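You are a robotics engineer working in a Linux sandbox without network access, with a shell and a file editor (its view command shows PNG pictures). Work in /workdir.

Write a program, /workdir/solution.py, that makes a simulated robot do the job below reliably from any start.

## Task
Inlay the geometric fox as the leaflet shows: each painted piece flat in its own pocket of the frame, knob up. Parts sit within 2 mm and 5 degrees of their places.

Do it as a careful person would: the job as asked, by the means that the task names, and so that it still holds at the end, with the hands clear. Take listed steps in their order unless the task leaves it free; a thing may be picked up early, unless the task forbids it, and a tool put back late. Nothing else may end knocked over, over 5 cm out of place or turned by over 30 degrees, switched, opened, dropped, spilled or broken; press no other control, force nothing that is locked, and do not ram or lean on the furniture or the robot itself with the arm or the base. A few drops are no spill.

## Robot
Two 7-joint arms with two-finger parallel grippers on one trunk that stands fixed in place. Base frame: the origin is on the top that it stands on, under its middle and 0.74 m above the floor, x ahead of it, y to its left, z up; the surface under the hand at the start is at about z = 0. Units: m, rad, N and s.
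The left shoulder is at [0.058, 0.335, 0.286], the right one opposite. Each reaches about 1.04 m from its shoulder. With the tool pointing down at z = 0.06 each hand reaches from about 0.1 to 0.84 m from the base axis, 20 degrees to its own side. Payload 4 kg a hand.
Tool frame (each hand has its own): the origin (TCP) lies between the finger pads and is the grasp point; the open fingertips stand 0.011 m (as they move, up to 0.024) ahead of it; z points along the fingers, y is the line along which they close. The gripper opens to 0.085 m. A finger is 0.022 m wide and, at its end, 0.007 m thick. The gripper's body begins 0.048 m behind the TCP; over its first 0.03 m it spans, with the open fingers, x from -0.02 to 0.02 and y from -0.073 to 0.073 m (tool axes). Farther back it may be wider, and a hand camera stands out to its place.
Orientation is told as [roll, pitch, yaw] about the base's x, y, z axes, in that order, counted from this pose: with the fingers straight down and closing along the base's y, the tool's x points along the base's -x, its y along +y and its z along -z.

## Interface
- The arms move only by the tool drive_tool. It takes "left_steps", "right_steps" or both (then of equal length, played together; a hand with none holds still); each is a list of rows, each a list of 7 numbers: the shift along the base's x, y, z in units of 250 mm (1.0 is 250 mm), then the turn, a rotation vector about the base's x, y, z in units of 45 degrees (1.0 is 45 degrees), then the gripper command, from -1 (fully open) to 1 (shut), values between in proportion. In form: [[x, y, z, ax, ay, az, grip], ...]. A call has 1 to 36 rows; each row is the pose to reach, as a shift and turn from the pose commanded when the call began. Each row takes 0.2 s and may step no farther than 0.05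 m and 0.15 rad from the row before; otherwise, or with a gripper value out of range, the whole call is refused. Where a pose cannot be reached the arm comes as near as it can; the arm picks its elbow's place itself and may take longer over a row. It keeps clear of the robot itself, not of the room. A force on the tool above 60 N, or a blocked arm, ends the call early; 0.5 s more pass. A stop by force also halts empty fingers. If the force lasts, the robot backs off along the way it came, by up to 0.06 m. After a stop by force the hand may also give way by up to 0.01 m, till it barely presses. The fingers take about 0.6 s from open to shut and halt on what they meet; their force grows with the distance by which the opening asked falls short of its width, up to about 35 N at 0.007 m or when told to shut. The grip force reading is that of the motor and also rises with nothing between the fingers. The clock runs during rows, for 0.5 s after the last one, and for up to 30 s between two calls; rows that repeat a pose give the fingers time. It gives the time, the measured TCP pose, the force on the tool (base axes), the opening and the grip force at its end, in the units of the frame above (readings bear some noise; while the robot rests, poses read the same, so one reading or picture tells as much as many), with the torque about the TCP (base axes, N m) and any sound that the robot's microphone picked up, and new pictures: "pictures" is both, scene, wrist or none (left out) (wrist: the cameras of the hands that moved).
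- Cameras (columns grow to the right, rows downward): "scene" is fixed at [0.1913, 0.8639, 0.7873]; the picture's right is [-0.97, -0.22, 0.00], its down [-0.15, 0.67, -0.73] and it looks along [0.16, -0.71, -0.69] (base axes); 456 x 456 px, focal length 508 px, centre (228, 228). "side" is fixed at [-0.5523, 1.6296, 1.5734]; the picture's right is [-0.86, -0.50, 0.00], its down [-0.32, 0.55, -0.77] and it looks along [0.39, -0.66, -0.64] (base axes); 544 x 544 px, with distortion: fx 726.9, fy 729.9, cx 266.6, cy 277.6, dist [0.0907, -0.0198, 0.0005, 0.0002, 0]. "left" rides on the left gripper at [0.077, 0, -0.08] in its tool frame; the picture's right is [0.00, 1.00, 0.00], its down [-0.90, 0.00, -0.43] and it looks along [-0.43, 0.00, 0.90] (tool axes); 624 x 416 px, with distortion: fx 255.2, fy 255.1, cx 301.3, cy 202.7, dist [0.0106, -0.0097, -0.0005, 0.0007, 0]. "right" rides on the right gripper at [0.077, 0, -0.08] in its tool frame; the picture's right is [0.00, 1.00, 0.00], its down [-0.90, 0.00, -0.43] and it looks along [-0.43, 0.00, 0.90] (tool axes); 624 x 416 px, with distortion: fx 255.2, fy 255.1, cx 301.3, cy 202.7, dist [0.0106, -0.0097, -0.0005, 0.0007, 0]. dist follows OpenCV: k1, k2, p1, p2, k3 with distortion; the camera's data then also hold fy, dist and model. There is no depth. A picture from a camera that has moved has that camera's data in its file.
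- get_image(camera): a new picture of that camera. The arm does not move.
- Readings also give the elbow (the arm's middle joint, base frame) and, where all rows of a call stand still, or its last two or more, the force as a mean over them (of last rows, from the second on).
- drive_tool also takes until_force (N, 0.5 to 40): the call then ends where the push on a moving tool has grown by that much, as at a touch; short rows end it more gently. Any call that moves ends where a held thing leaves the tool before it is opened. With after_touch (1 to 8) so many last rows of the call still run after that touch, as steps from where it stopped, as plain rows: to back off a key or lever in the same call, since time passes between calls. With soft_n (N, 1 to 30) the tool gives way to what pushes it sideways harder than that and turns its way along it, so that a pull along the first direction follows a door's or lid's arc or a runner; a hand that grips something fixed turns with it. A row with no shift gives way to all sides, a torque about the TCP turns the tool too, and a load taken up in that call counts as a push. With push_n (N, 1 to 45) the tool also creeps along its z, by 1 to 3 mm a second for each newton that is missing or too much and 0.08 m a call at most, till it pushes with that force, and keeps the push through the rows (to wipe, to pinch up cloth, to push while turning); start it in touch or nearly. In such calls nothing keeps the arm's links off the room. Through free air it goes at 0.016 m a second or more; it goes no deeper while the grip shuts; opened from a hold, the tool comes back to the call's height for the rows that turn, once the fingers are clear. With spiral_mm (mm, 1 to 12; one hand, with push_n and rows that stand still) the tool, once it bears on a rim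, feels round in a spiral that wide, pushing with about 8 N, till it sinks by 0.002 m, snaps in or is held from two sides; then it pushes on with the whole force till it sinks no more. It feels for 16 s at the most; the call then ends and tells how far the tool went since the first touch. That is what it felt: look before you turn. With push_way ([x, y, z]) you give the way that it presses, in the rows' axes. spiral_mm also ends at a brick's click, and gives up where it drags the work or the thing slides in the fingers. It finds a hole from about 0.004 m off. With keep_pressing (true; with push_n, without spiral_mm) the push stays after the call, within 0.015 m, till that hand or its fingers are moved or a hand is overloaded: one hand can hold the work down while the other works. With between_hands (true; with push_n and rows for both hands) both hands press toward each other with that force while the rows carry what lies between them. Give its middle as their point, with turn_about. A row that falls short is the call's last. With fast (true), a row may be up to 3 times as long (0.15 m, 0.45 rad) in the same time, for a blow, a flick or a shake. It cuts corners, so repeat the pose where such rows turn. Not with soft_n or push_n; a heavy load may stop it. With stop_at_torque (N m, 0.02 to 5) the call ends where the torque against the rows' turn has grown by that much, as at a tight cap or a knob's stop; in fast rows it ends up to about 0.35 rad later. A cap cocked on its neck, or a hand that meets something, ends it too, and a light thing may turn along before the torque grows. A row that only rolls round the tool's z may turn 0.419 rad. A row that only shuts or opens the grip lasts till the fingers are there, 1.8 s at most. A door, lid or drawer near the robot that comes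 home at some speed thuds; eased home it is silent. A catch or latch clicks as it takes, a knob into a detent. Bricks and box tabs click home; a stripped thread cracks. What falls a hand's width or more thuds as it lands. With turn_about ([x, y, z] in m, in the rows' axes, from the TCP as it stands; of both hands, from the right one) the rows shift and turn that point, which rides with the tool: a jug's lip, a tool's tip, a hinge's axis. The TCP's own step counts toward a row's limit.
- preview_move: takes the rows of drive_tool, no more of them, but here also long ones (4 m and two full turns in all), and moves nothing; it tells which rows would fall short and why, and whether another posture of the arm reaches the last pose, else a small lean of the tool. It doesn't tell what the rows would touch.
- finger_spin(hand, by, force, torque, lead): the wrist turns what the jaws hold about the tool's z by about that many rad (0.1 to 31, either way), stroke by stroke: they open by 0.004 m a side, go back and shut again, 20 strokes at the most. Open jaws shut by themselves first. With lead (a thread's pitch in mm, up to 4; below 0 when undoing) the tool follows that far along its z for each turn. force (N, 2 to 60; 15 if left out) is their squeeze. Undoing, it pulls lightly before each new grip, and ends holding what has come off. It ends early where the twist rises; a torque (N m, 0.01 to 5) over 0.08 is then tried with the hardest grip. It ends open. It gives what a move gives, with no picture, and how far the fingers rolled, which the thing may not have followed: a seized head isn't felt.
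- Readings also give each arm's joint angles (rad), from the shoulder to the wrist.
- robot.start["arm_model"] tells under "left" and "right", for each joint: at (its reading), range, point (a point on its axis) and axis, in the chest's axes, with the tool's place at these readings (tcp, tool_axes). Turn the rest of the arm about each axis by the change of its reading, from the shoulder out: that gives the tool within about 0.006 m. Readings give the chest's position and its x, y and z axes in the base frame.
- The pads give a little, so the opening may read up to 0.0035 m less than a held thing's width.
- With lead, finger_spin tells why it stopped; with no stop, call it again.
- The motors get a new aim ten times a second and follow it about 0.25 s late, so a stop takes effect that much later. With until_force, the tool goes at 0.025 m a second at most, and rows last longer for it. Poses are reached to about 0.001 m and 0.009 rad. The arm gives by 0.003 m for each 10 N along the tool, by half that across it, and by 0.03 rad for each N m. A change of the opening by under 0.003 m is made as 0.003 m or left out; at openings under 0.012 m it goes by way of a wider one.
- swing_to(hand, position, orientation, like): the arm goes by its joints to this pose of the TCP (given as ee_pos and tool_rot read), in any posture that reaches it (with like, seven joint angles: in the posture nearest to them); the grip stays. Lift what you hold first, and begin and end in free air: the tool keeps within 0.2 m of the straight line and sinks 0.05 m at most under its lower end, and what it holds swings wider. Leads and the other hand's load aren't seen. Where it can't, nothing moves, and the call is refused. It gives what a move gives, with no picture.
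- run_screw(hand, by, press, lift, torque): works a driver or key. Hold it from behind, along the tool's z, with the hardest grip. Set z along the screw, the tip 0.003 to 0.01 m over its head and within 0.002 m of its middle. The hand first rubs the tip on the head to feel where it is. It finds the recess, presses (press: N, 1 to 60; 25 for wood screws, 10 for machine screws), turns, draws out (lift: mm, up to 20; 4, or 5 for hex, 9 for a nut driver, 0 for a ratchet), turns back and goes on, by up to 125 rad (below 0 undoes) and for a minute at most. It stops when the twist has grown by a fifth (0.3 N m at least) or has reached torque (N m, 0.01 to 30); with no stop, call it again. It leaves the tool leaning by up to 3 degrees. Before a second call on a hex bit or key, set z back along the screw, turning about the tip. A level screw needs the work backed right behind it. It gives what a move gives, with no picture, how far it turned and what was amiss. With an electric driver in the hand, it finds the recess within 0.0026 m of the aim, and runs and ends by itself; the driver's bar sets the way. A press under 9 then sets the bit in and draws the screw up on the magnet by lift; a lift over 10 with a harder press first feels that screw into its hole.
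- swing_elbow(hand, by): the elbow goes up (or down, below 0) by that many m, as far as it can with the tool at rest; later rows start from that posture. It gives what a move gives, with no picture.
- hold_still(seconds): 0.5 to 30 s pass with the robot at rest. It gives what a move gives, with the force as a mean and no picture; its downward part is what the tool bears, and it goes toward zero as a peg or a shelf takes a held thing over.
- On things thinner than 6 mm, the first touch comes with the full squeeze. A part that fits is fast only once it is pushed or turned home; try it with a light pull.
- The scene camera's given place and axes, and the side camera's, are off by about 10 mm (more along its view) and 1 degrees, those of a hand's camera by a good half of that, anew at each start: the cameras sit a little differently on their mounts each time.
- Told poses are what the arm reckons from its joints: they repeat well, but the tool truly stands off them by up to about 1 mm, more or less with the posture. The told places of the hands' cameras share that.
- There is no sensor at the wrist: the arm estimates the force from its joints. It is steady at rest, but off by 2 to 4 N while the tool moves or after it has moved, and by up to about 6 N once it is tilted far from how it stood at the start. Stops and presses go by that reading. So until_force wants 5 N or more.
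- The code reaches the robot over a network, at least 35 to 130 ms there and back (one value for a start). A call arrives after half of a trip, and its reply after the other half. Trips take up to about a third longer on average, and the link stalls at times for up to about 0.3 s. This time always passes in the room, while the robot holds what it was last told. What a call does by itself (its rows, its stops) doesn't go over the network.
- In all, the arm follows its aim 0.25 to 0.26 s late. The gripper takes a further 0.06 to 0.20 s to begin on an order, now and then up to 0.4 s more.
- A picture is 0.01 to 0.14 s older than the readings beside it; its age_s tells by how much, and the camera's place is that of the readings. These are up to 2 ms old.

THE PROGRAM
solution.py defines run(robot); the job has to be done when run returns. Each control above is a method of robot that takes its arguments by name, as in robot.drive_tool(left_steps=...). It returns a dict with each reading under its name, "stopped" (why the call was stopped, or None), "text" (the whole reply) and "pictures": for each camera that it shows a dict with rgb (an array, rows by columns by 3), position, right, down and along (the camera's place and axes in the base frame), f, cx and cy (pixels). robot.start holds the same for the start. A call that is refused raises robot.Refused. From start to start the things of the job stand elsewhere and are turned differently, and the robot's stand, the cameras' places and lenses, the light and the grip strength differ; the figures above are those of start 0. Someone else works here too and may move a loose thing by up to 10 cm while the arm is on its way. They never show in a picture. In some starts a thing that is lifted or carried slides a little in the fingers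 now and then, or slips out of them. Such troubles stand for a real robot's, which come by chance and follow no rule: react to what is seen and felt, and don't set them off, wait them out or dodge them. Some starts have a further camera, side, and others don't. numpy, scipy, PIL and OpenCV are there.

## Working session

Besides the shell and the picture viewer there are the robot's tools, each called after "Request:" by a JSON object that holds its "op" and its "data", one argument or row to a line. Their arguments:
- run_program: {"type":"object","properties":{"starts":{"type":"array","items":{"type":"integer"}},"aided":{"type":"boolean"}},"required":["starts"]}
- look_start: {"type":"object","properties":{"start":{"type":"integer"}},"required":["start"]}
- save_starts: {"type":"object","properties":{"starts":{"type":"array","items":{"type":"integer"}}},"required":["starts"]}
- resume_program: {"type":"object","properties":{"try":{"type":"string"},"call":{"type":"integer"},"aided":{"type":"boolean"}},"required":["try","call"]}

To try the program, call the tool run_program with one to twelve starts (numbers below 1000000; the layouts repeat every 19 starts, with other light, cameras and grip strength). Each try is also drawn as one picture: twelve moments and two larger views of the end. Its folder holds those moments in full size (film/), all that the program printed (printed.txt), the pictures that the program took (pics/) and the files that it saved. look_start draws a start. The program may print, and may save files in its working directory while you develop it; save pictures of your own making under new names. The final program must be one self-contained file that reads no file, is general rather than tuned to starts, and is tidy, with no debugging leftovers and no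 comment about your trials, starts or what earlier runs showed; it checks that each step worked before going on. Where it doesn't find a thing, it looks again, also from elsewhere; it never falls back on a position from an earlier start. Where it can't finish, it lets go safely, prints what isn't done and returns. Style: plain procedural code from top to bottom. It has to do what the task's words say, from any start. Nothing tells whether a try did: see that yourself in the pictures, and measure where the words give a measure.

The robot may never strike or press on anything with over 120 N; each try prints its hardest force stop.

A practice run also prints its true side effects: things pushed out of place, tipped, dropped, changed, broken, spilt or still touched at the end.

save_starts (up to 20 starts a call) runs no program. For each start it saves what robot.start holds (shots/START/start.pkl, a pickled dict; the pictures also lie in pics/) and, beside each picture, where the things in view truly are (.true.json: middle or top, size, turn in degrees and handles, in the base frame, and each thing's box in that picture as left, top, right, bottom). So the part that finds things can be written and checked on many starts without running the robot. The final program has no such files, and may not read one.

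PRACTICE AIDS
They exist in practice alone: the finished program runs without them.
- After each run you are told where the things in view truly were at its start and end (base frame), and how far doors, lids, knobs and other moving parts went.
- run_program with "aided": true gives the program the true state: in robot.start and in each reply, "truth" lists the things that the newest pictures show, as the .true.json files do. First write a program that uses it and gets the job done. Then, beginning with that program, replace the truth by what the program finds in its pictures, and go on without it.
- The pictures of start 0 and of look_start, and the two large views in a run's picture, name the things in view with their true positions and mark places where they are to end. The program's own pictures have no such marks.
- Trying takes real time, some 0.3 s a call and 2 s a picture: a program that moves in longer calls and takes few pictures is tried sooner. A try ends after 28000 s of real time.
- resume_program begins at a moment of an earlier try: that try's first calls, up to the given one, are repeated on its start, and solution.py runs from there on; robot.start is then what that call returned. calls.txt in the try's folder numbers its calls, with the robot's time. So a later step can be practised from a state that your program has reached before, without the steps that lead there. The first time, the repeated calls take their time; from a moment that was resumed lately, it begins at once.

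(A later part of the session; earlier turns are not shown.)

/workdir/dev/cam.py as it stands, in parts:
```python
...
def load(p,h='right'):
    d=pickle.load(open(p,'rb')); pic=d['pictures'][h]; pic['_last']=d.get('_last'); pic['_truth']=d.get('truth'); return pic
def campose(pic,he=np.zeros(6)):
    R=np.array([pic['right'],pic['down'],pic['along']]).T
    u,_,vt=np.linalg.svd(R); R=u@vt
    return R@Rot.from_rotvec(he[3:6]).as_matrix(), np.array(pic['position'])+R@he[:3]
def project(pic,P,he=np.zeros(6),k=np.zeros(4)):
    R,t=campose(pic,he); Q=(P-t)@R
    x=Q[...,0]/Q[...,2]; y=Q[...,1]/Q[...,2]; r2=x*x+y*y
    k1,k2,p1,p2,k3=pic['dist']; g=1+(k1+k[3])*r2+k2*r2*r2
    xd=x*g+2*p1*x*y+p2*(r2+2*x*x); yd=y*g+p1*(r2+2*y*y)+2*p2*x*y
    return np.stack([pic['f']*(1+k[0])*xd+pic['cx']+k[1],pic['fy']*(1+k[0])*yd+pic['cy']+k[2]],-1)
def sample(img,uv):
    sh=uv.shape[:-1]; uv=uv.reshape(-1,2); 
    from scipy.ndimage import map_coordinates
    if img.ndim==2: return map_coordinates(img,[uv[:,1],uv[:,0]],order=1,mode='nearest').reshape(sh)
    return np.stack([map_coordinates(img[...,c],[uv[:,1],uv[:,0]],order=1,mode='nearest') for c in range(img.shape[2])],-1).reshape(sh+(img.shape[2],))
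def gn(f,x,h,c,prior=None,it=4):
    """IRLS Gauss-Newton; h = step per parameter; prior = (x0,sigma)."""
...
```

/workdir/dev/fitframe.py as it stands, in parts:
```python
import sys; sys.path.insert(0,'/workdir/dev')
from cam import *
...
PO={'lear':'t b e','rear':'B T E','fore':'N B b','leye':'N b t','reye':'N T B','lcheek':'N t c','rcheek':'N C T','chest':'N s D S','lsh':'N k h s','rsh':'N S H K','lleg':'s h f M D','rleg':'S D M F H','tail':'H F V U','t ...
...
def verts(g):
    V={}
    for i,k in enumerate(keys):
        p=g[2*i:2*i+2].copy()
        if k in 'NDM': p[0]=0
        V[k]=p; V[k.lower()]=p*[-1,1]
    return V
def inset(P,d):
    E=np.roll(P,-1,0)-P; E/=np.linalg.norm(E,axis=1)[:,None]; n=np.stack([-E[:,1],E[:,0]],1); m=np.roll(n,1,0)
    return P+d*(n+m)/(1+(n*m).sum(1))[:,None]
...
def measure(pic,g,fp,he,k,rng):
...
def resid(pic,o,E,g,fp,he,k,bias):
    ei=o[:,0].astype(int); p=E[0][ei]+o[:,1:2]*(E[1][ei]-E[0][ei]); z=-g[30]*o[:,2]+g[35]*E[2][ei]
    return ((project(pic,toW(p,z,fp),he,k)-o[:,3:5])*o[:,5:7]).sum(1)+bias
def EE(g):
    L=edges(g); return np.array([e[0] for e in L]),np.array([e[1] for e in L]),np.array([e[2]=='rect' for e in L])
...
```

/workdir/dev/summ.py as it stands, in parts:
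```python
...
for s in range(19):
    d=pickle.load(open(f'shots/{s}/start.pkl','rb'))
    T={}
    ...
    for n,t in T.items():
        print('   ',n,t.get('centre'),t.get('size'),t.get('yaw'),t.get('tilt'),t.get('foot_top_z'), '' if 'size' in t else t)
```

```bash
cd /workdir; cat > dev/kin.py <<'E'
import numpy as np, cv2, pickle
from scipy.spatial.transform import Rotation
DOWN=np.diag([-1.,1,-1])
def rot(v): return cv2.Rodrigues(np.asarray(v,float))[0]
def rotvec(R): return Rotation.from_matrix(R).as_rotvec()
def rpy(r,p,y): return Rotation.from_euler('xyz',[r,p,y]).as_matrix()@DOWN
def to_rpy(R): return Rotation.from_matrix(R@DOWN).as_euler('xyz').tolist()
def mk(start,h):
    m=start['arm_model'][h]; C=np.array(start['chest axes']).T; c=np.array(start['chest position'])
    ax=np.array(m['axis'])@C.T; ax/=np.linalg.norm(ax,axis=1)[:,None]
    u,_,vt=np.linalg.svd(C@np.array(m['tool_axes']).T)
    return dict(at=np.array(m['at']),range=np.array(m['range']),axis=ax,point=np.array(m['point'])@C.T+c,tcp=C@m['tcp']+c,R=u@vt)
def fk(m,q):
    R=np.eye(3); t=np.zeros(3); A=[];P=[]
    for a,p,d in zip(m['axis'],m['point'],q-m['at']):
        A.append(R@a); P.append(R@p+t); Q=rot(a*d); t=t+R@(p-Q@p); R=R@Q
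    return R@m['tcp']+t,R@m['R'],np.array(A),np.array(P)
def ik(m,p,R,q3=0.):
    w=p-R[:,2]*.31-m['point'][0]
    q=np.array([np.arctan2(w[1],w[0])*m['axis'][0][2],.5,q3,1.8,0,.9,0]); fr=[0,1,3,4,5,6]
    t,Q,A,P=fk(m,q); q[6]=np.arctan2(np.cross(Q[:,0],R[:,0])@A[6],Q[:,0]@R[:,0])
    for _ in range(40):
        t,Q,A,P=fk(m,q); e=np.r_[p-t,.3*rotvec(R@Q.T)]
        if np.linalg.norm(e)<3e-4: break
        J=np.c_[np.cross(A,t-P),.3*A][fr].T
        d=J.T@np.linalg.solve(J@J.T+1e-4*np.eye(6),e); q[fr]+=d*min(1,.4/abs(d).max())
    else: return None
    q=(q+np.pi)%(2*np.pi)-np.pi
    if (q<m['range'][:,0]+.03).any() or (q>m['range'][:,1]-.03).any(): return None
    return q
class A:
    def __init__(s,robot):
        s.r=robot; s.last=robot.start; s.m={h:mk(robot.start,h) for h in('left','right')}; s.g={'left':-1.,'right':-1.}
    def pose(s,h): return np.array(s.last[h+'_ee_pos']),rpy(*s.last[h+'_tool_rot'])
    def swing(s,h,p,R):
        p=np.array(p,float); q=ik(s.m[h],p,R)
        if q is None: print('no ik',h,p.round(3)); return None
        t0=s.last['clock']
        try: s.last=s.r.swing_to(hand=h,position=p.tolist(),orientation=to_rpy(R),like=q.tolist())
        except s.r.Refused as e: print('refused',h,p.round(3),e); return None
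        P,Q=s.pose(h)
        print('swing',h,p.round(3),'err',((P-p)*1000).round(1),rotvec(Q@R.T).round(3),'dq',(np.array(s.last[h+'_joint angles'])-q).round(2),'t',round(s.last['clock']-t0,1),s.last['stopped'])
        return s.last
    def go(s,h,p,R=None,g=None,step=.04,hold=1,**kw):
        P,Q=s.pose(h); g=s.g[h] if g is None else g; s.g[h]=g
        d=np.array(p)-P; w=np.zeros(3) if R is None else rotvec(R@Q.T)
        n=int(max(1,np.ceil(np.linalg.norm(d)/step),np.ceil(np.linalg.norm(w)/.14)))
        rows=[list(d*min(i,n)/n/.25)+list(w*min(i,n)/n/(np.pi/4))+[g] for i in range(1,n+1+hold)]
        s.last=s.r.drive_tool(**{h+'_steps':rows},**kw)
        if s.last['stopped']: print('STOP',s.last['stopped'])
        return s.last
    def snap(s,h,name):
        o=s.r.get_image(camera=h); d=dict(o); d['_last']={k:v for k,v in s.last.items() if k!='pictures'}; d['_hand']=h
        pickle.dump(d,open(f'{name}.pkl','wb')); return o
E
cat > solution.py <<'E'
import sys; sys.path.insert(0,'/workdir/dev')
from kin import *
def run(robot):
    T={t['name']:t for t in robot.start['truth']}
    pickle.dump(robot.start,open('start.pkl','wb'))
    s=A(robot)
    fx,fy=T['fox frame']['centre'][:2]
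    def view(h,c,yaw,pitch,dist,name,roll=0):
        R=rpy(roll,pitch,yaw); d=R@np.array([-0.50,0,0.866])
        p=np.array(c)-d*dist-R@np.array([.077,0,-.08])
        if s.swing(h,p,R): s.snap(h,name)
    for h,sg in [('left',1),('right',-1)]:
        s.swing(h,[.3,sg*.62,.3],rpy(0,0,0))
    for h,sg in [('left',1),('right',-1)]:
        for i,(dx,dy,yaw,pitch,dist) in enumerate([(-.02,0,0,0.2,0.3),(0,0,-sg*1.4,0.1,0.25),(0.0,0,sg*0.8,0.1,0.22),(0,0,-sg*2.6,0.0,0.2),(0,0,0,0,0.18)]):
            view(h,[fx+dx,fy+dy,0.027],yaw,pitch,dist,f'F{h}{i}')
        s.go(h,s.pose(h)[0]+[0,0,.08])
        for n,t in T.items():
            if 'piece' not in n: continue
            c=t['centre']
            if (c[1]-fy)*sg<0: continue
            r=np.hypot(c[0]-.06,c[1]-sg*.33); az=np.arctan2(c[1]-sg*.33,c[0]-.06)
            pitch=max(0,np.arcsin((.27-r)/.4))
            R=rpy(0,pitch,az)
            if not s.swing(h,np.array([c[0],c[1],.02])-R[:,2]*.15,R): continue
            s.snap(h,f"P_{n.replace(' ','')}_0")
            if r<.26:
                view(h,[c[0],c[1],0.016],az,pitch+.15,0.19,f"P_{n.replace(' ','')}_1")
            else:
                for j,yaw in enumerate([0,2.1,-2.1]):
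                    view(h,[c[0],c[1],0.016],az+yaw,0,0.185,f"P_{n.replace(' ','')}_{j+1}")
            s.go(h,s.pose(h)[0]+[0,0,.08])
        s.swing(h,[.3,sg*.62,.3],rpy(0,0,0))
E
python3 - <<'E'
import sys; sys.path.insert(0,'/workdir/dev')
from kin import *
import time
st=pickle.load(open('shots/1/start.pkl','rb')); m=mk(st,'right')
for i in [0,3,10,17]:
    l=pickle.load(open(f'runs/004_start1/F{i:02d}.pkl','rb'))['_last']
    t,Q,_,_=fk(m,np.array(l['right_joint angles'])); print((t-l['right_ee_pos']).round(4),rotvec(Q@rpy(*l['right_tool_rot']).T).round(3))
t=time.time()
for r in [.2,.24,.25,.26,.3,.5,.7,.72,.74]: print(r,ik(m,np.array([.06+r,-.33,.04]),rpy(0,0,1)))
for a in [.4,.5,.6,.7]: print(a,ik(m,np.array([.06+.1,-.33,.03]),rpy(0,a,0)))
print(time.time()-t)
E
```

```text
[0.     0.0004 0.0001] [ 0.    -0.001  0.   ]
[ 0.0003  0.     -0.0001] [-0.001 -0.001 -0.001]
[0.0004 0.0002 0.0001] [ 0.001 -0.001  0.   ]
[-0.001  -0.0001 -0.0002] [-0.     0.001  0.002]
0.2 None
0.24 None
0.25 [-5.68441209e-03  4.79960968e-01  0.00000000e+00  2.48302731e+00
  8.56820745e-05  1.78410728e-01 -2.13623905e+00]
0.26 [-5.47644920e-03  4.87168754e-01  0.00000000e+00  2.45212089e+00
  7.08289700e-05  2.02110586e-01 -2.13643123e+00]
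0.3 [-4.78185870e-03  5.21299783e-01  0.00000000e+00  2.32810844e+00
  5.06209426e-05  2.92008127e-01 -2.13710277e+00]
0.5 [-2.98330202e-03  7.73259951e-01  0.00000000e+00  1.65278635e+00
 -1.85869767e-05  7.15354723e-01 -2.13882975e+00]
0.7 [-2.23846447e-03  1.22459331e+00  0.00000000e+00  6.00070151e-01
 -4.03681473e-05  1.31670612e+00 -2.13959346e+00]
0.72 [-2.19405079e-03  1.32267632e+00  0.00000000e+00  3.74192036e-01
 -4.32186271e-05  1.44420298e+00 -2.13964989e+00]
0.74 None
0.4 None
0.5 None
0.6 None
0.7 None
0.02420353889465332
```

```bash
cd /workdir; python3 - <<'E'
import sys; sys.path.insert(0,'/workdir/dev')
from kin import *
np.set_printoptions(precision=2,suppress=True)
st=pickle.load(open('shots/1/start.pkl','rb')); m=mk(st,'right')
for y in [.3,.6,.9,1.2,3.14]:
  for a in [.5,.6,.7]: print(y,a,ik(m,np.array([.06+.1,-.33,.03]),rpy(0,a if y<2 else -a,y)))
E
sed -i 's/R=rpy(0,pitch,az)$/az+=.5*sg; R=rpy(0,pitch,az)/; s/enumerate(\[0,2.1,-2.1\])/enumerate([.5*sg,2.0*sg,-2.0*sg])/' solution.py
```

```text
0.3 0.5 None
0.3 0.6 None
0.3 0.7 None
0.6 0.5 None
0.6 0.6 None
0.6 0.7 None
0.9 0.5 None
0.9 0.6 None
0.9 0.7 None
1.2 0.5 None
1.2 0.6 None
1.2 0.7 None
3.14 0.5 None
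3.14 0.6 [-0.01  0.73  0.    2.43  0.    0.58 -0.  ]
3.14 0.7 [-0.01  0.79  0.    2.35  0.    0.7   0.  ]
```

Request:
{"op": "run_program", "data": {
  "starts": [5,13],
  "aided": true
}}

```text
start 5: the program ran to its end; ended at 419 s after 132 calls; force stops 0; side effects: none; picture: runs/005_start5/film.png
truly, at the start (base frame, m): fox frame middle [0.352, -0.013, 0.018], turned -90.0 degrees; left ear piece middle [0.307, -0.39, 0.02], turned 115.0 degrees; right ear piece middle [0.246, 0.145, 0.02], turned -72.0 degrees; forehead piece middle [0.465, 0.266, 0.02], turned -126.0 degrees; left eye piece middle [0.401, 0.236, 0.02], turned -82.0 degrees; right eye piece middle [0.459, -0.354, 0.02], turned -137.0 degrees; left cheek piece middle [0.431, -0.263, 0.02], turned -95.0 degrees; right cheek piece middle [0.309, 0.36, 0.02], turned -27.0 degrees; chest piece middle [0.131, -0.17, 0.012], turned -100.0 degrees; left shoulder piece middle [0.446, 0.339, 0.02], turned -31.0 degrees; right shoulder piece middle [0.428, -0.161, 0.02], turned -118.0 degrees; left leg piece middle [0.293, -0.219, 0.02], turned -84.0 degrees; right leg piece middle [0.247, 0.266, 0.02], turned 66.0 degrees; tail piece middle [0.323, -0.297, 0.02], turned -39.0 degrees; tail tip piece middle [0.415, 0.159, 0.02], turned -93.0 degrees; leaflet middle [0.634, -0.001, 0.133], turned -90.0 degrees
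truly, at the end (base frame, m): fox frame middle [0.352, -0.013, 0.018], turned -90.0 degrees; left ear piece middle [0.307, -0.39, 0.02], turned 115.0 degrees; right ear piece middle [0.246, 0.145, 0.02], turned -72.0 degrees; forehead piece middle [0.465, 0.266, 0.02], turned -126.0 degrees; left eye piece middle [0.401, 0.236, 0.02], turned -82.0 degrees; right eye piece middle [0.459, -0.354, 0.02], turned -137.0 degrees; left cheek piece middle [0.431, -0.263, 0.02], turned -95.0 degrees; right cheek piece middle [0.309, 0.36, 0.02], turned -27.0 degrees; chest piece middle [0.131, -0.17, 0.012], turned -100.0 degrees; left shoulder piece middle [0.446, 0.339, 0.02], turned -31.0 degrees; right shoulder piece middle [0.428, -0.161, 0.02], turned -118.0 degrees; left leg piece middle [0.293, -0.219, 0.02], turned -84.0 degrees; right leg piece middle [0.247, 0.266, 0.02], turned 66.0 degrees; tail piece middle [0.323, -0.297, 0.02], turned -39.0 degrees; tail tip piece middle [0.415, 0.159, 0.02], turned -93.0 degrees; fox t-shirt middle [0.383, -0.758, 0.036], its own corners (two of the hem, then the upper outer ends) [[0.303, -0.758, 0.002], [0.376, -0.747, 0.002], [0.43, -0.85, 0.001], [0.328, -0.675, 0.001]], the middle of its top edge [0.465, -0.771, 0.005], 19% lying open
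  0.    0.   -0.   -0.01  0.    0.01] t 5.2 None
swing right [ 0.457 -0.369  0.096] err [-0.2  0.1 -0. ] [ 0.002 -0.003  0.   ] dq [ 0.01 -0.    0.02  0.01 -0.02 -0.01  0.02] t 7.2 None
swing right [ 0.431 -0.263  0.17 ] err [ 0.2 -0.2  0.2] [ 0.001 -0.003 -0.003] dq [-0.04  0.   -0.06 -0.    0.02 -0.   -0.03] t 12.9 None
swing right [ 0.42  -0.252  0.096] err [-0.1  0.1 -0.1] [-0.004  0.001 -0.001] dq [ 0.01  0.    0.02 -0.   -0.01  0.01  0.01] t 2.4 None
swing right [ 0.442 -0.252  0.096] err [0.1 0.1 0.1] [ 0.002  0.004 -0.002] dq [-0.01  0.   -0.01 -0.    0.    0.   -0.  ] t 5.2 None
swing right [ 0.433 -0.278  0.096] err [-0.2  0.1 -0.4] [ 0.002 -0.002  0.   ] dq [ 0.02 -0.    0.02  0.   -0.02 -0.    0.02] t 7.2 None
swing right [ 0.159 -0.148  0.166] err [-0.2 -0.3  0.2] [-0.    -0.005 -0.005] dq [-0.06  0.   -0.07 -0.    0.01 -0.   -0.03] t 13.6 None
swing right [ 0.143 -0.161  0.101] err [-0.1  0.  -0.1] [0.005 0.    0.003] dq [ 0.   -0.    0.    0.   -0.   -0.    0.01] t 1.5 None
swing right [ 0.428 -0.161  0.17 ] err [ 0.3 -0.6  0. ] [ 0.001 -0.     0.001] dq [-0.03  0.   -0.04 -0.    0.02 -0.   -0.01] t 2.0 None
swing right [ 0.415 -0.153  0.096] err [-0.2 -0.1  0.1] [0.003 0.001 0.   ] dq [ 0.02 -0.    0.04  0.   -0.03  0.    0.03] t 2.4 None
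swing right [ 0.435 -0.147  0.096] err [ 0.5 -0.1 -0.1] [-0.     0.004 -0.003] dq [ 0.02  0.    0.03 -0.01 -0.03  0.01  0.03] t 5.2 None
swing right [ 0.433 -0.176  0.096] err [-0.3 -0.1  0.1] [ 0.002  0.001 -0.001] dq [ 0.01 -0.    0.02 -0.   -0.02  0.    0.02] t 7.2 None
swing right [ 0.297 -0.219  0.17 ] err [-0.2 -0.2  0.1] [0.002 0.    0.001] dq [-0.04  0.   -0.04 -0.    0.   -0.   -0.  ] t 13.0 None
swing right [ 0.29  -0.219  0.102] err [-0.2  0.5 -0.3] [ 0.002 -0.002 -0.001] dq [-0.05  0.   -0.06  0.    0.03 -0.01 -0.04] t 1.5 None
swing right [ 0.325 -0.298  0.17 ] err [-0.  -0.9  0. ] [ 0.002 -0.001  0.001] dq [ 0.04 -0.    0.05  0.   -0.01 -0.    0.02] t 1.4 None
swing right [ 0.313 -0.285  0.096] err [-0.1  0.4 -0.5] [-0.002  0.002 -0.003] dq [ 0.    0.    0.   -0.    0.    0.   -0.01] t 2.5 None
swing right [ 0.334 -0.286  0.096] err [ 0.3 -0.1 -0.2] [-0.003  0.     0.003] dq [ 0.04  0.    0.05 -0.   -0.03  0.    0.03] t 5.1 None
swing right [ 0.324 -0.312  0.096] err [-0.1  0.1 -0.3] [0.    0.    0.004] dq [ 0.05 -0.    0.06  0.   -0.04 -0.    0.05] t 7.2 None
swing right [ 0.3  -0.62  0.3 ] err [-0.2  0.2 -0.1] [ 0.002 -0.002 -0.001] dq [ 0.03 -0.    0.04  0.   -0.01 -0.    0.01] t 3.1 None

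start 13: the program ran to its end; ended at 446 s after 134 calls; force stops 0; side effects: none; picture: runs/005_start13/film.png
truly, at the start (base frame, m): fox frame middle [0.353, 0.0, 0.018], turned -90.0 degrees; left ear piece middle [0.202, -0.16, 0.02], turned 25.0 degrees; right ear piece middle [0.294, 0.186, 0.02], turned -51.0 degrees; forehead piece middle [0.467, 0.266, 0.02], turned 96.0 degrees; left eye piece middle [0.377, 0.272, 0.02], turned -171.0 degrees; right eye piece middle [0.462, -0.341, 0.02], turned -136.0 degrees; left cheek piece middle [0.184, -0.326, 0.018], turned -166.0 degrees; right cheek piece middle [0.307, 0.372, 0.02], turned -27.0 degrees; chest piece middle [0.416, -0.443, 0.012], turned 109.0 degrees; left shoulder piece middle [0.427, 0.366, 0.02], turned 112.0 degrees; right shoulder piece middle [0.43, -0.148, 0.02], turned -118.0 degrees; left leg piece middle [0.298, -0.158, 0.02], turned 99.0 degrees; right leg piece middle [0.208, 0.304, 0.02], turned 158.0 degrees; tail piece middle [0.325, -0.285, 0.02], turned -39.0 degrees; tail tip piece middle [0.489, 0.209, 0.02], turned -91.0 degrees; inlay drawing board middle [0.353, 0.0, 0.004], turned -90.0 degrees
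truly, at the end (base frame, m): fox frame middle [0.353, 0.0, 0.018], turned -90.0 degrees; left ear piece middle [0.202, -0.16, 0.02], turned 25.0 degrees; right ear piece middle [0.294, 0.186, 0.02], turned -51.0 degrees; forehead piece middle [0.467, 0.266, 0.02], turned 96.0 degrees; left eye piece middle [0.377, 0.272, 0.02], turned -171.0 degrees; right eye piece middle [0.462, -0.341, 0.02], turned -136.0 degrees; left cheek piece middle [0.184, -0.326, 0.018], turned -166.0 degrees; right cheek piece middle [0.307, 0.372, 0.02], turned -27.0 degrees; chest piece middle [0.416, -0.443, 0.012], turned 109.0 degrees; left shoulder piece middle [0.427, 0.366, 0.02], turned 112.0 degrees; right shoulder piece middle [0.43, -0.148, 0.02], turned -118.0 degrees; left leg piece middle [0.298, -0.158, 0.02], turned 99.0 degrees; right leg piece middle [0.208, 0.304, 0.02], turned 158.0 degrees; tail piece middle [0.325, -0.285, 0.02], turned -39.0 degrees; tail tip piece middle [0.489, 0.209, 0.02], turned -91.0 degrees; fox t-shirt middle [0.383, -0.758, 0.036], its own corners (two of the hem, then the upper outer ends) [[0.303, -0.758, 0.002], [0.376, -0.747, 0.002], [0.43, -0.85, 0.001], [0.328, -0.675, 0.001]], the middle of its top edge [0.465, -0.771, 0.005], 19% lying open
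  0.02] t 7.3 None
swing right [ 0.233 -0.351  0.16 ] err [-0.   0.1 -0.5] [0.003 0.001 0.001] dq [-0.04  0.   -0.05 -0.    0.01 -0.   -0.01] t 14.0 None
no ik right [ 0.208 -0.338  0.098]
swing right [ 0.416 -0.443  0.17 ] err [ 0.6 -0.5 -0.3] [ 0.     0.003 -0.003] dq [ 0.01  0.    0.02 -0.   -0.    0.    0.  ] t 2.2 None
swing right [ 0.412 -0.428  0.096] err [0.3 0.  0.2] [ 0.002 -0.001  0.001] dq [-0.01 -0.   -0.02 -0.    0.01 -0.   -0.01] t 2.6 None
swing right [ 0.431 -0.438  0.096] err [ 0.1 -0.1  0.1] [0.004 0.    0.003] dq [-0.    0.    0.   -0.   -0.01  0.    0.01] t 5.1 None
swing right [ 0.41  -0.457  0.096] err [0.  0.3 0.1] [ 0.001 -0.004  0.001] dq [-0.   -0.   -0.    0.   -0.   -0.01  0.  ] t 7.3 None
swing right [ 0.43  -0.148  0.17 ] err [ 0.1 -0.2 -0.3] [ 0.     0.    -0.004] dq [-0.04  0.   -0.06 -0.    0.03 -0.   -0.03] t 12.9 None
swing right [ 0.417 -0.14   0.096] err [ 0.3 -0.   0.1] [-0.003 -0.001 -0.002] dq [ 0.02 -0.    0.02 -0.   -0.01  0.    0.01] t 2.4 None
swing right [ 0.437 -0.134  0.096] err [ 0.5  0.3 -0.2] [-0.001  0.003  0.001] dq [-0.01  0.   -0.01 -0.01  0.01  0.   -0.01] t 5.3 None
swing right [ 0.436 -0.162  0.096] err [-0.2 -0.   0.1] [-0.001 -0.004  0.005] dq [ 0.02 -0.    0.02  0.   -0.01 -0.01  0.01] t 7.2 None
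swing right [ 0.298 -0.158  0.17 ] err [ 0.2 -0.2  0.3] [ 0.003  0.    -0.005] dq [-0.04  0.   -0.04 -0.    0.01 -0.   -0.01] t 13.0 None
swing right [ 0.284 -0.152  0.096] err [-0.3 -0.2  0.1] [-0.001  0.005  0.006] dq [ 0.03  0.    0.04 -0.   -0.03  0.01  0.03] t 2.5 None
swing right [ 0.303 -0.143  0.096] err [-0.2 -0.2 -0.2] [0.    0.    0.003] dq [ 0.02 -0.    0.03  0.   -0.02 -0.    0.02] t 5.2 None
swing right [ 0.306 -0.171  0.096] err [-0.4  0.2 -0.4] [ 0.005 -0.    -0.002] dq [ 0.03 -0.    0.04  0.01 -0.03 -0.01  0.04] t 7.2 None
swing right [ 0.325 -0.285  0.17 ] err [-0.   0.1  0. ] [-0.    -0.    -0.003] dq [-0.06  0.   -0.06 -0.    0.01 -0.   -0.02] t 12.9 None
swing right [ 0.315 -0.274  0.096] err [-0.1  0.2 -0.2] [0.    0.    0.001] dq [ 0.01  0.    0.01 -0.   -0.01 -0.    0.01] t 2.6 None
swing right [ 0.336 -0.274  0.096] err [ 0.  -0.1 -0. ] [0.002 0.002 0.002] dq [-0.01  0.   -0.   -0.   -0.    0.    0.01] t 5.1 None
swing right [ 0.327 -0.3    0.096] err [-0.   0.2  0.5] [ 0.002 -0.003  0.004] dq [ 0.04 -0.    0.04  0.   -0.04 -0.    0.04] t 7.2 None
swing right [ 0.3  -0.62  0.3 ] err [-0.4 -0.5 -0.2] [ 0.005 -0.002  0.   ] dq [ 0.06  0.    0.08  0.   -0.02  0.    0.02] t 3.3 None
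```

```bash
cd /workdir; grep -E "refused|no ik|STOP" runs/005_start*/printed.txt; python3 - <<'E'
from PIL import Image
import pickle,glob
fs=sorted(glob.glob('runs/005_start5/P_*_1.pkl'))
M=Image.new('RGB',(5*380,3*380))
for j,f in enumerate(fs):
    d=pickle.load(open(f,'rb')); im=Image.fromarray(d['pictures'][d['_hand']]['rgb'])
    M.paste(im.crop((301-85,222-85,301+85,222+85)).resize((380,380),Image.LANCZOS),((j%5)*380,(j//5)*380))
M.save('v/a.png'); print([f.split('/')[-1] for f in fs])
E
```

```text
runs/005_start13/printed.txt:no ik right [ 0.208 -0.338  0.098]
['P_chestpiece_1.pkl', 'P_foreheadpiece_1.pkl', 'P_leftcheekpiece_1.pkl', 'P_leftearpiece_1.pkl', 'P_lefteyepiece_1.pkl', 'P_leftlegpiece_1.pkl', 'P_leftshoulderpiece_1.pkl', 'P_rightcheekpiece_1.pkl', 'P_rightearpiece_1.pkl', 'P_righteyepiece_1.pkl', 'P_rightlegpiece_1.pkl', 'P_rightshoulderpiece_1.pkl', 'P_tailpiece_1.pkl', 'P_tailtippiece_1.pkl']
```

View /workdir/v/a.png

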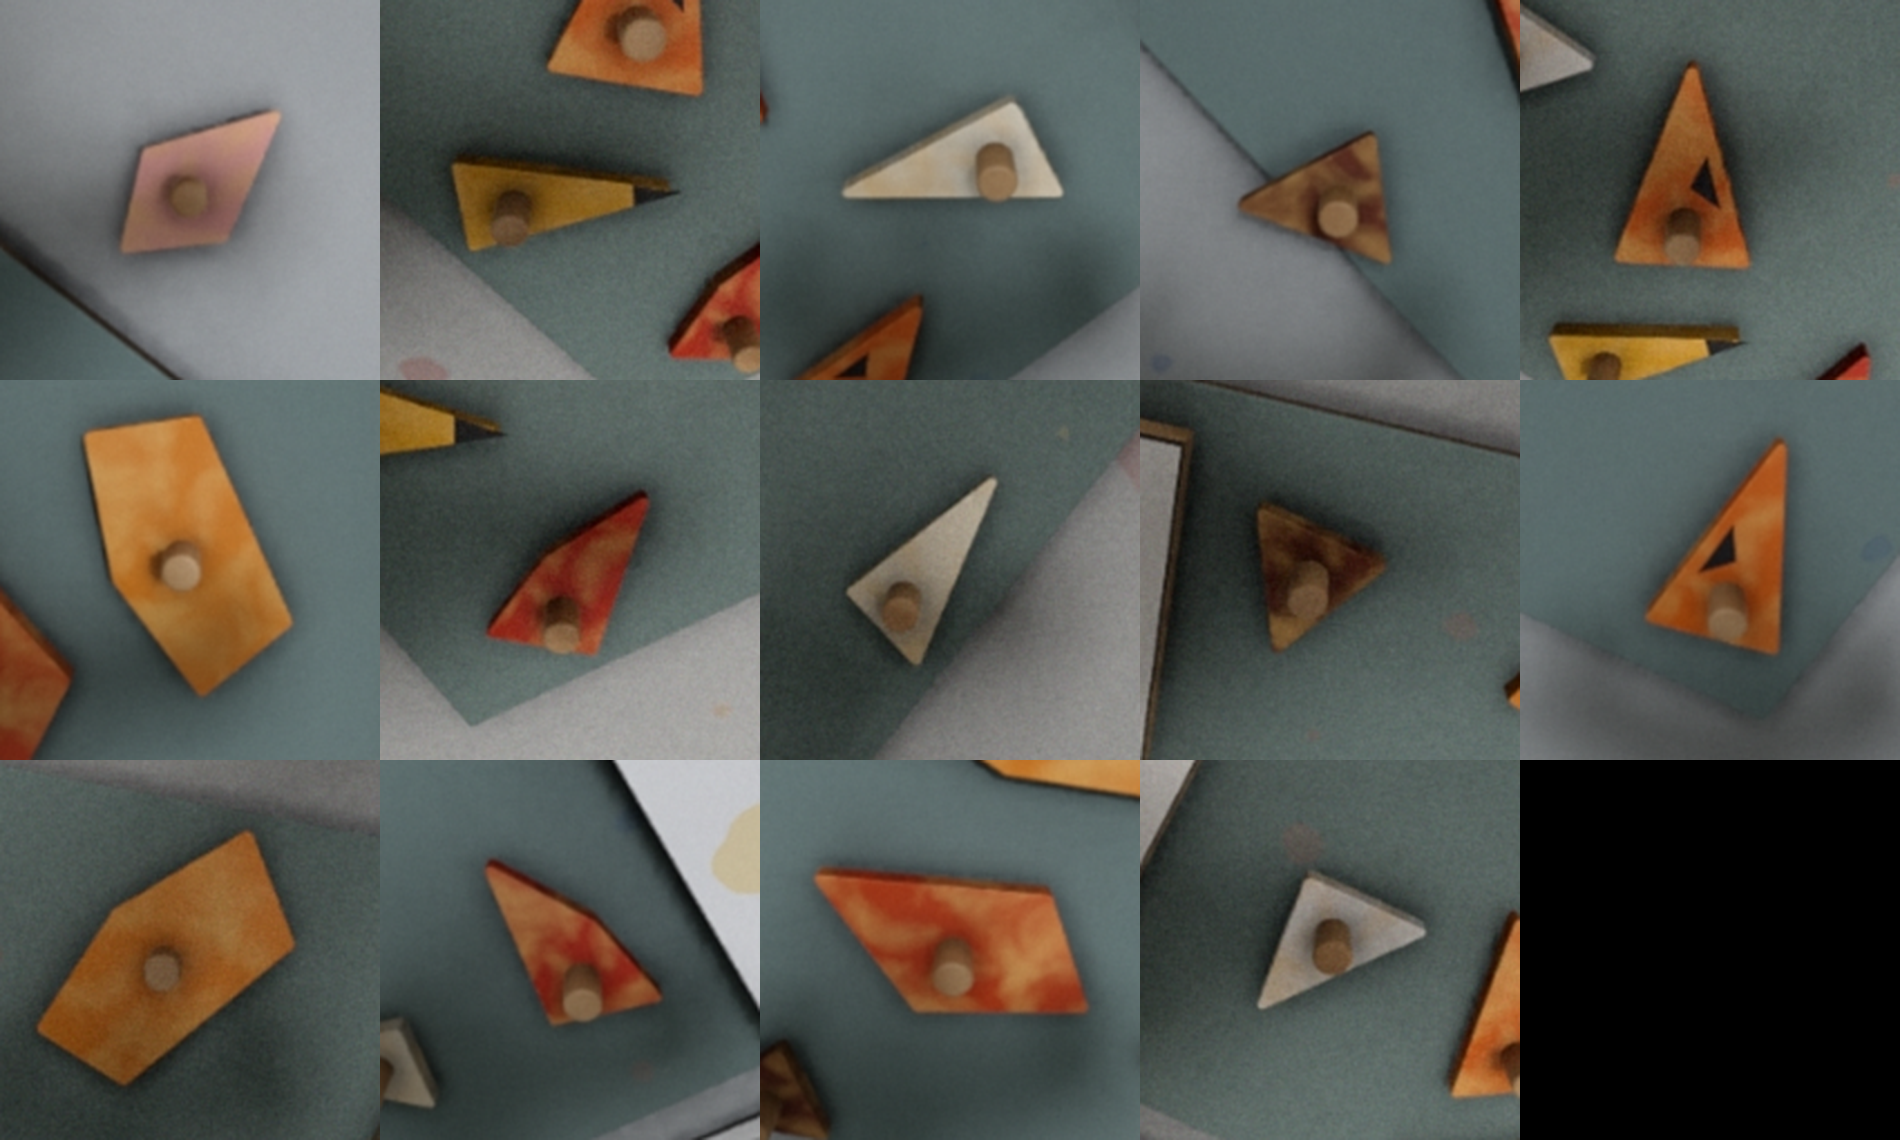

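```bash
cd /workdir; cat > dev/fitpieces.py <<'E'
import sys; sys.path.insert(0,'/workdir/dev')
from cam import *
import fitframe as FF, glob, json
from PIL import Image
np.set_printoptions(precision=2,suppress=True,linewidth=150)
G=dict(N=[0,6],B=[20,92],T=[66,64],E=[68,130],C=[76,22],K=[44,15.263],S=[24,-28],D=[0,-78],H=[62,-54],F=[40,-130],M=[0,-130],U=[112,-46],V=[100,-108],W=[96,14])
g=np.array(sum(G.values(),[])+[1.55,2.2,5,-90,126,-146,146,0],float); K=np.array([0,-.5,-.5,0])
V=FF.verts(g)
NM={'leftear':'lear','rightear':'rear','forehead':'fore','lefteye':'leye','righteye':'reye','leftcheek':'lcheek','rightcheek':'rcheek','chest':'chest','leftshoulder':'lsh','rightshoulder':'rsh','leftleg':'lleg','rightleg':'rleg','tail':'tail','tailtip':'tip'}
def calib(run,h,T):
    pics=[load(p,h) for p in sorted(glob.glob(f'{run}/F{h}*.pkl'))]
    c=T['fox frame']['centre']; fp=np.array([c[0],c[1]+.018,.027,-np.pi/2]); he=np.zeros(6); E=FF.EE(g)
    for rng in [12,9,7,5,4,3,2.5]:
        O=[FF.measure(p,g,fp,he,K,rng) for p in pics]
        x,r=gn(lambda x: np.concatenate([FF.resid(p,o,E,g,x[:4],x[4:10],K,0) for p,o in zip(pics,O)]),np.r_[fp,he],1e-5,rng/4,it=2); fp,he=x[:4],x[4:]
    print(run,h,fp*1000,he*1000,np.median(abs(r)))
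    return he
def world(p,z,x):
    R=Rot.from_rotvec([x[3],x[4],0]).as_matrix()@Rot.from_rotvec([0,0,x[5]]).as_matrix()
    return np.concatenate([p,np.broadcast_to(z,p.shape[:-1])[...,None]],-1)/1000@R.T+x[:3]
def meas(pic,he,P,x,th,rng):
    I=cv2.GaussianBlur(pic['rgb'].astype(np.float32),(0,0),.6); R,t=campose(pic,he); obs=[]
    for i in range(len(P)):
        a,b=P[i],P[(i+1)%len(P)]; l=np.linalg.norm(b-a); d=(b-a)/l; nn=np.array([d[1],-d[0]])
        for s in np.linspace(6/l,1-6/l,int((l-12)/3)+1):
            p=a+s*(b-a); pr=lambda p,z: project(pic,world(p,z,x),he,K)
            uv=pr(p,0.); tg=pr(p+d,0.)-uv; tg/=np.linalg.norm(tg); no=pr(p+nn,0.)-uv; no-=tg*(no@tg); no/=np.linalg.norm(no)
            w=(pr(p,-th)-uv)@no
            ss=np.arange(-rng,rng+.01,.25)
            def gr(o):
                f=lambda s: sample(I,uv+(s+o)[:,None,None]*no+np.arange(-2,3.)[None,:,None]*tg).mean(1)
                return np.linalg.norm(f(ss+.5)-f(ss-.5),axis=1)
            if rng>2: todo=[(0,gr(0)+(gr(w) if w>1 else 0),0)]
            elif w<0: todo=[(0,gr(0),0)]
            elif w>3.5: todo=[(0,gr(0),0),(1,gr(w),w)]
            else: todo=[]
            for low,q,o in todo:
                j=q.argmax()
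                if j<2 or j>len(ss)-3 or q[j]<5: continue
                ww=np.clip(q-.7*q[j],0,None)*(abs(ss-ss[j])<1.3)
                obs.append([i,s,low,*(uv+no*(o+ww@ss/ww.sum())),*no,w])
    return np.array(obs).reshape(-1,8)
def res(pic,he,P,x,th,o):
    i=o[:,0].astype(int); p=P[i]+o[:,1:2]*(np.roll(P,-1,0)[i]-P[i])
    return ((project(pic,world(p,-th*o[:,2],x),he,K)-o[:,3:5])*o[:,5:7]).sum(1)
out={}
for run in ['runs/005_start5','runs/005_start13']:
    T={t['name']:t for t in pickle.load(open(run+'/start.pkl','rb'))['truth']}
    HE={h:calib(run,h,T) for h in ['left','right']}
    for n,t in T.items():
        if 'piece' not in n or t['tilt']: continue
        nm=n.replace(' ','')[:-5]; fs=sorted(glob.glob(f'{run}/P_{nm}piece_*.pkl')); h=pickle.load(open(fs[0],'rb'))['_hand']; he=HE[h]
        pics=[load(f,h) for f in fs]; P0=np.array([V[k] for k in FF.PO[NM[nm]].split()])
        P=FF.inset(P0,2.6); c=(P.min(0)+P.max(0))/2
        x=np.array([*t['centre'][:2],t['foot_top_z'][0]+.008,0,0,np.radians(t['yaw']),2.6,8])
        for rng in [6,4,3,2,1.75,1.75]:
            O=[meas(p,he,FF.inset(P0,x[6])-c,x,x[7],rng) for p in pics]
            sg=[.01,.01,.002,.02,.02,.1,*([1e-3]*2 if rng>2 else [1,2])]
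            x,r=gn(lambda x: np.concatenate([res(p,he,FF.inset(P0,x[6])-c,x,x[7],o) for p,o in zip(pics,O)]),x,[1e-5]*6+[.01]*2,rng/4,(x,np.array(sg)),it=2)
        print(nm,h,len(pics),'z',round(x[2]*1000-t['foot_top_z'][0]*1000,2),'tilt',np.degrees(x[3:5]),'dyaw',round(np.degrees(x[5])-t['yaw'],1),'inset,th',x[6:],'res',np.median(abs(r)).round(2),np.ptp(FF.inset(P0,x[6]),axis=0),t['size'])
        out[run,nm]=(pics,he,x,c,P0)
pickle.dump(out,open('v/pieces.pk','wb'))
E
time python3 dev/fitpieces.py
```

```text
runs/005_start5 left [  352.24     6.48    26.83 -1579.46] [ 2.33 -2.27 -2.2   8.52  0.06 -7.65] 0.17982035861680418
runs/005_start5 right [  351.91     5.65    26.9  -1580.85] [-0.81  0.77  2.5  -6.43 -9.82 -3.  ] 0.2150735156255651
leftear right 2 z 11.82 tilt [-0.36  0.82] dyaw -0.4 inset,th [2.59 8.  ] res 0.14 [40.73 56.  ] [0.041, 0.055, 0.024]
rightear left 4 z 7.83 tilt [ 0.05 -0.33] dyaw -0.7 inset,th [2.21 6.97] res 0.21 [41.79 57.46] [0.041, 0.055, 0.024]
forehead left 4 z 7.7 tilt [0.18 0.05] dyaw 0.0 inset,th [2.11 6.71] res 0.1 [34.68 74.55] [0.034, 0.069, 0.024]
lefteye left 4 z 7.93 tilt [ 0.27 -0.02] dyaw -0.2 inset,th [2.18 7.31] res 0.09 [58.67 76.45] [0.057, 0.073, 0.024]
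righteye right 4 z 7.54 tilt [ 0.08 -0.17] dyaw 0.1 inset,th [2.09 6.41] res 0.09 [58.97 76.85] [0.057, 0.073, 0.024]
leftcheek right 4 z 7.56 tilt [-0.07 -0.1 ] dyaw -0.3 inset,th [2.09 6.43] res 0.17 [66.11 50.45] [0.062, 0.048, 0.024]
rightcheek left 2 z 11.67 tilt [ 0.15 -0.01] dyaw -0.4 inset,th [2.59 8.  ] res 0.05 [63.73 48.64] [0.062, 0.048, 0.024]
chest right 2 z 7.08 tilt [-0.17  0.09] dyaw -0.7 inset,th [2.11 8.  ] res 0.04 [43.12 75.45] [0.042, 0.072, 0.024]
leftshoulder left 4 z 7.61 tilt [0.71 0.37] dyaw -0.1 inset,th [2.18 7.13] res 0.13 [54.73 61.61] [0.053, 0.06, 0.024]
rightshoulder right 4 z 7.71 tilt [-1.06  0.38] dyaw -0.5 inset,th [2.23 6.27] res 0.12 [54.57 61.45] [0.053, 0.06, 0.024]
leftleg right 2 z 10.15 tilt [-1.39  0.96] dyaw -1.0 inset,th [2.4 8. ] res 0.09 [56.8  96.03] [0.057, 0.096, 0.024]
rightleg left 2 z 8.95 tilt [0.37 0.12] dyaw 0.4 inset,th [2.2 8. ] res 0.07 [57.25 96.55] [0.057, 0.096, 0.024]
tail right 4 z 7.72 tilt [-0.99  0.07] dyaw -0.5 inset,th [2.17 6.48] res 0.11 [66.01 77.86] [0.065, 0.077, 0.024]
tailtip left 4 z 7.75 tilt [-0.2   0.35] dyaw -0.3 inset,th [2.13 6.46] res 0.09 [43.57 59.25] [0.042, 0.056, 0.024]
runs/005_start13 left [  353.58    17.66    27.66 -1565.39] [ -3.62  -7.08  -7.08   4.99 -11.91  -3.31] 0.22875058888944855
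runs/005_start13 right [  352.57    18.3     25.89 -1569.95] [ 2.34 -6.2  -2.62  1.88  6.03  6.86] 0.11704329605821331
leftear right 2 z 6.67 tilt [ 0.01 -0.31] dyaw -0.0 inset,th [2.58 8.  ] res 0.13 [40.76 56.04] [0.041, 0.055, 0.024]
rightear left 4 z 7.93 tilt [-0.66 -0.13] dyaw 0.8 inset,th [2.17 6.75] res 0.15 [41.89 57.6 ] [0.041, 0.055, 0.024]
forehead left 4 z 8.38 tilt [-0.88 -0.17] dyaw 0.1 inset,th [2.09 7.05] res 0.16 [34.74 74.7 ] [0.034, 0.069, 0.024]
lefteye left 4 z 8.39 tilt [-0.01 -0.14] dyaw -0.2 inset,th [2.09 6.47] res 0.09 [58.96 76.83] [0.057, 0.073, 0.024]
righteye right 4 z 6.44 tilt [ 0.09 -0.22] dyaw -0.2 inset,th [2.17 6.97] res 0.13 [58.72 76.51] [0.057, 0.073, 0.024]
rightcheek left 2 z 10.22 tilt [0.38 0.29] dyaw 0.4 inset,th [2.58 8.  ] res 0.1 [63.79 48.68] [0.062, 0.048, 0.024]
chest right 4 z 6.66 tilt [-0.1   0.07] dyaw 0.2 inset,th [2.24 7.1 ] res 0.07 [42.83 74.95] [0.042, 0.072, 0.024]
leftshoulder left 4 z 8.21 tilt [-0.34 -0.12] dyaw 0.3 inset,th [2.11 6.6 ] res 0.09 [54.98 61.87] [0.053, 0.06, 0.024]
rightshoulder right 4 z 6.63 tilt [-0.46 -0.14] dyaw 0.0 inset,th [2.23 6.95] res 0.11 [54.56 61.43] [0.053, 0.06, 0.024]
leftleg right 4 z 6.71 tilt [-0.09 -0.08] dyaw -0.1 inset,th [2.24 7.03] res 0.1 [57.16 96.43] [0.057, 0.096, 0.024]
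rightleg left 2 z 7.23 tilt [ 0.4  -0.24] dyaw 0.4 inset,th [2.01 8.  ] res 0.1 [57.65 97.  ] [0.057, 0.096, 0.024]
tail right 4 z 6.57 tilt [-0.32 -0.07] dyaw 0.2 inset,th [2.19 6.89] res 0.08 [65.94 77.79] [0.065, 0.077, 0.024]
tailtip left 4 z 8.32 tilt [-0.24  0.12] dyaw 0.8 inset,th [2.02 6.58] res 0.17 [43.9 59.7] [0.042, 0.056, 0.024]
real	0m19.948s
user	0m18.790s
sys	0m1.132s
```

```bash
cd /workdir; cat > dev/knobs.py <<'E'
import sys; sys.path.insert(0,'/workdir/dev')
from cam import *
import fitframe as FF
from PIL import Image
K=np.array([0,-.5,-.5,0])
np.set_printoptions(precision=2,suppress=True,linewidth=150)
def world(p,z,x):
    R=Rot.from_rotvec([x[3],x[4],0]).as_matrix()@Rot.from_rotvec([0,0,x[5]]).as_matrix()
    return np.concatenate([p,np.broadcast_to(z,p.shape[:-1])[...,None]],-1)/1000@R.T+x[:3]
D=pickle.load(open('v/pieces.pk','rb'))
names=sorted({k[1] for k in D}); M=Image.new('RGB',(5*380,3*380))
for j,nm in enumerate(names):
    S=[(p,he,x,c,P0) for k,(pics,he,x,c,P0) in D.items() if k[1]==nm and len(pics)==4 for p in pics]
    if not S: S=[(p,he,x,c,P0) for k,(pics,he,x,c,P0) in D.items() if k[1]==nm for p in pics]
    c,P0=S[0][3:]
    E=np.roll(P0,-1,0)-P0; cr=P0[:,0]*np.roll(P0,-1,0)[:,1]-P0[:,1]*np.roll(P0,-1,0)[:,0]; cen=((P0+np.roll(P0,-1,0))*cr[:,None]).sum(0)/3/cr.sum()
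    L=np.linalg.norm(E,axis=1); inc=(np.roll(L,-1)@P0)/L.sum() if len(P0)==3 else None
    G=[cv2.GaussianBlur(s[0]['rgb'].astype(np.float32),(0,0),.6) for s in S]
    a=np.linspace(0,2*np.pi,36,endpoint=False); U=np.c_[np.cos(a),np.sin(a)]
    def sc(q):
        t=0
        for (p,he,x,c,_),I in zip(S,G):
            f=lambda r: sample(I,project(p,world(q[:2]-c+U*r,q[3],x),he,K))
            t+=np.sqrt(np.linalg.norm(f(q[2]+.35)-f(q[2]-.35),axis=1)).mean()
        return -t
    from scipy.optimize import minimize
    st=min([np.r_[(cen if inc is None else (cen+inc)/2)+[u,v],5.5,16] for u in range(-8,9,2) for v in range(-8,9,2)],key=sc)
    q=minimize(sc,st,method='Nelder-Mead',options=dict(initial_simplex=st+np.r_[np.zeros((1,4)),np.eye(4)],xatol=.02)).x
    print(nm,len(S),'knob',q,'cen',cen,'inc',inc)
    u,v=np.meshgrid(np.arange(-190,190)/3.6,np.arange(190,-190,-1)/3.6)
    im=np.median([sample(p['rgb'].astype(np.float32),project(p,world(np.stack([u,v],-1),0.,x),he,K)) for p,he,x,c,_ in S],0)
    im=np.clip(im*1.3,0,255).astype(np.uint8)
    px=lambda p: tuple(np.round([190+(p[0]-c[0])*3.6,190-(p[1]-c[1])*3.6]).astype(int).tolist())
    cv2.circle(im,px(q),int(q[2]*3.6),(0,0,255),1); cv2.putText(im,nm+str(c.round(1)),(3,14),0,.5,(255,255,255))
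    for p in FF.inset(P0,2.2): cv2.circle(im,px(p),1,(0,255,255),1)
    M.paste(Image.fromarray(im),((j%5)*380,(j//5)*380))
M.save('v/a.png')
E
python3 dev/knobs.py
```

```text
chest 4 knob [ -0.11 -29.96   5.72  16.01] cen [  0.   -33.33] inc None
forehead 8 knob [-0.08 72.03  5.58 15.63] cen [ 0.   63.33] inc [ 0.   76.12]
leftcheek 4 knob [-56.52  34.33   5.79  15.64] cen [-47.33  30.67] inc [-56.56  34.32]
leftear 4 knob [-50.04  93.89   5.76  14.73] cen [-51.33  95.33] inc [-49.82  93.83]
lefteye 8 knob [-33.02  61.16   5.61  15.62] cen [-28.67  54.  ] inc [-32.98  61.12]
leftleg 4 knob [-25.96 -84.15   5.59  15.67] cen [-27.58 -83.56] inc None
leftshoulder 8 knob [-30.95  -5.97   5.71  15.83] cen [-34.19 -13.39] inc None
rightcheek 4 knob [54.68 31.37  5.31  7.07] cen [47.33 30.67] inc [56.56 34.32]
rightear 8 knob [49.81 93.76  5.82 15.88] cen [51.33 95.33] inc [49.82 93.83]
righteye 8 knob [32.99 60.89  5.59 15.82] cen [28.67 54.  ] inc [32.98 61.12]
rightleg 4 knob [ 26.15 -84.15   5.35  14.74] cen [ 27.58 -83.56] inc None
rightshoulder 8 knob [30.99 -6.22  5.69 15.71] cen [ 34.19 -13.39] inc None
tail 8 knob [ 77.99 -89.26   5.59  15.49] cen [ 77.52 -85.45] inc None
tailtip 8 knob [ 91.31 -32.58   5.72  15.48] cen [ 90.   -28.67] inc [ 91.26 -32.54]
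```

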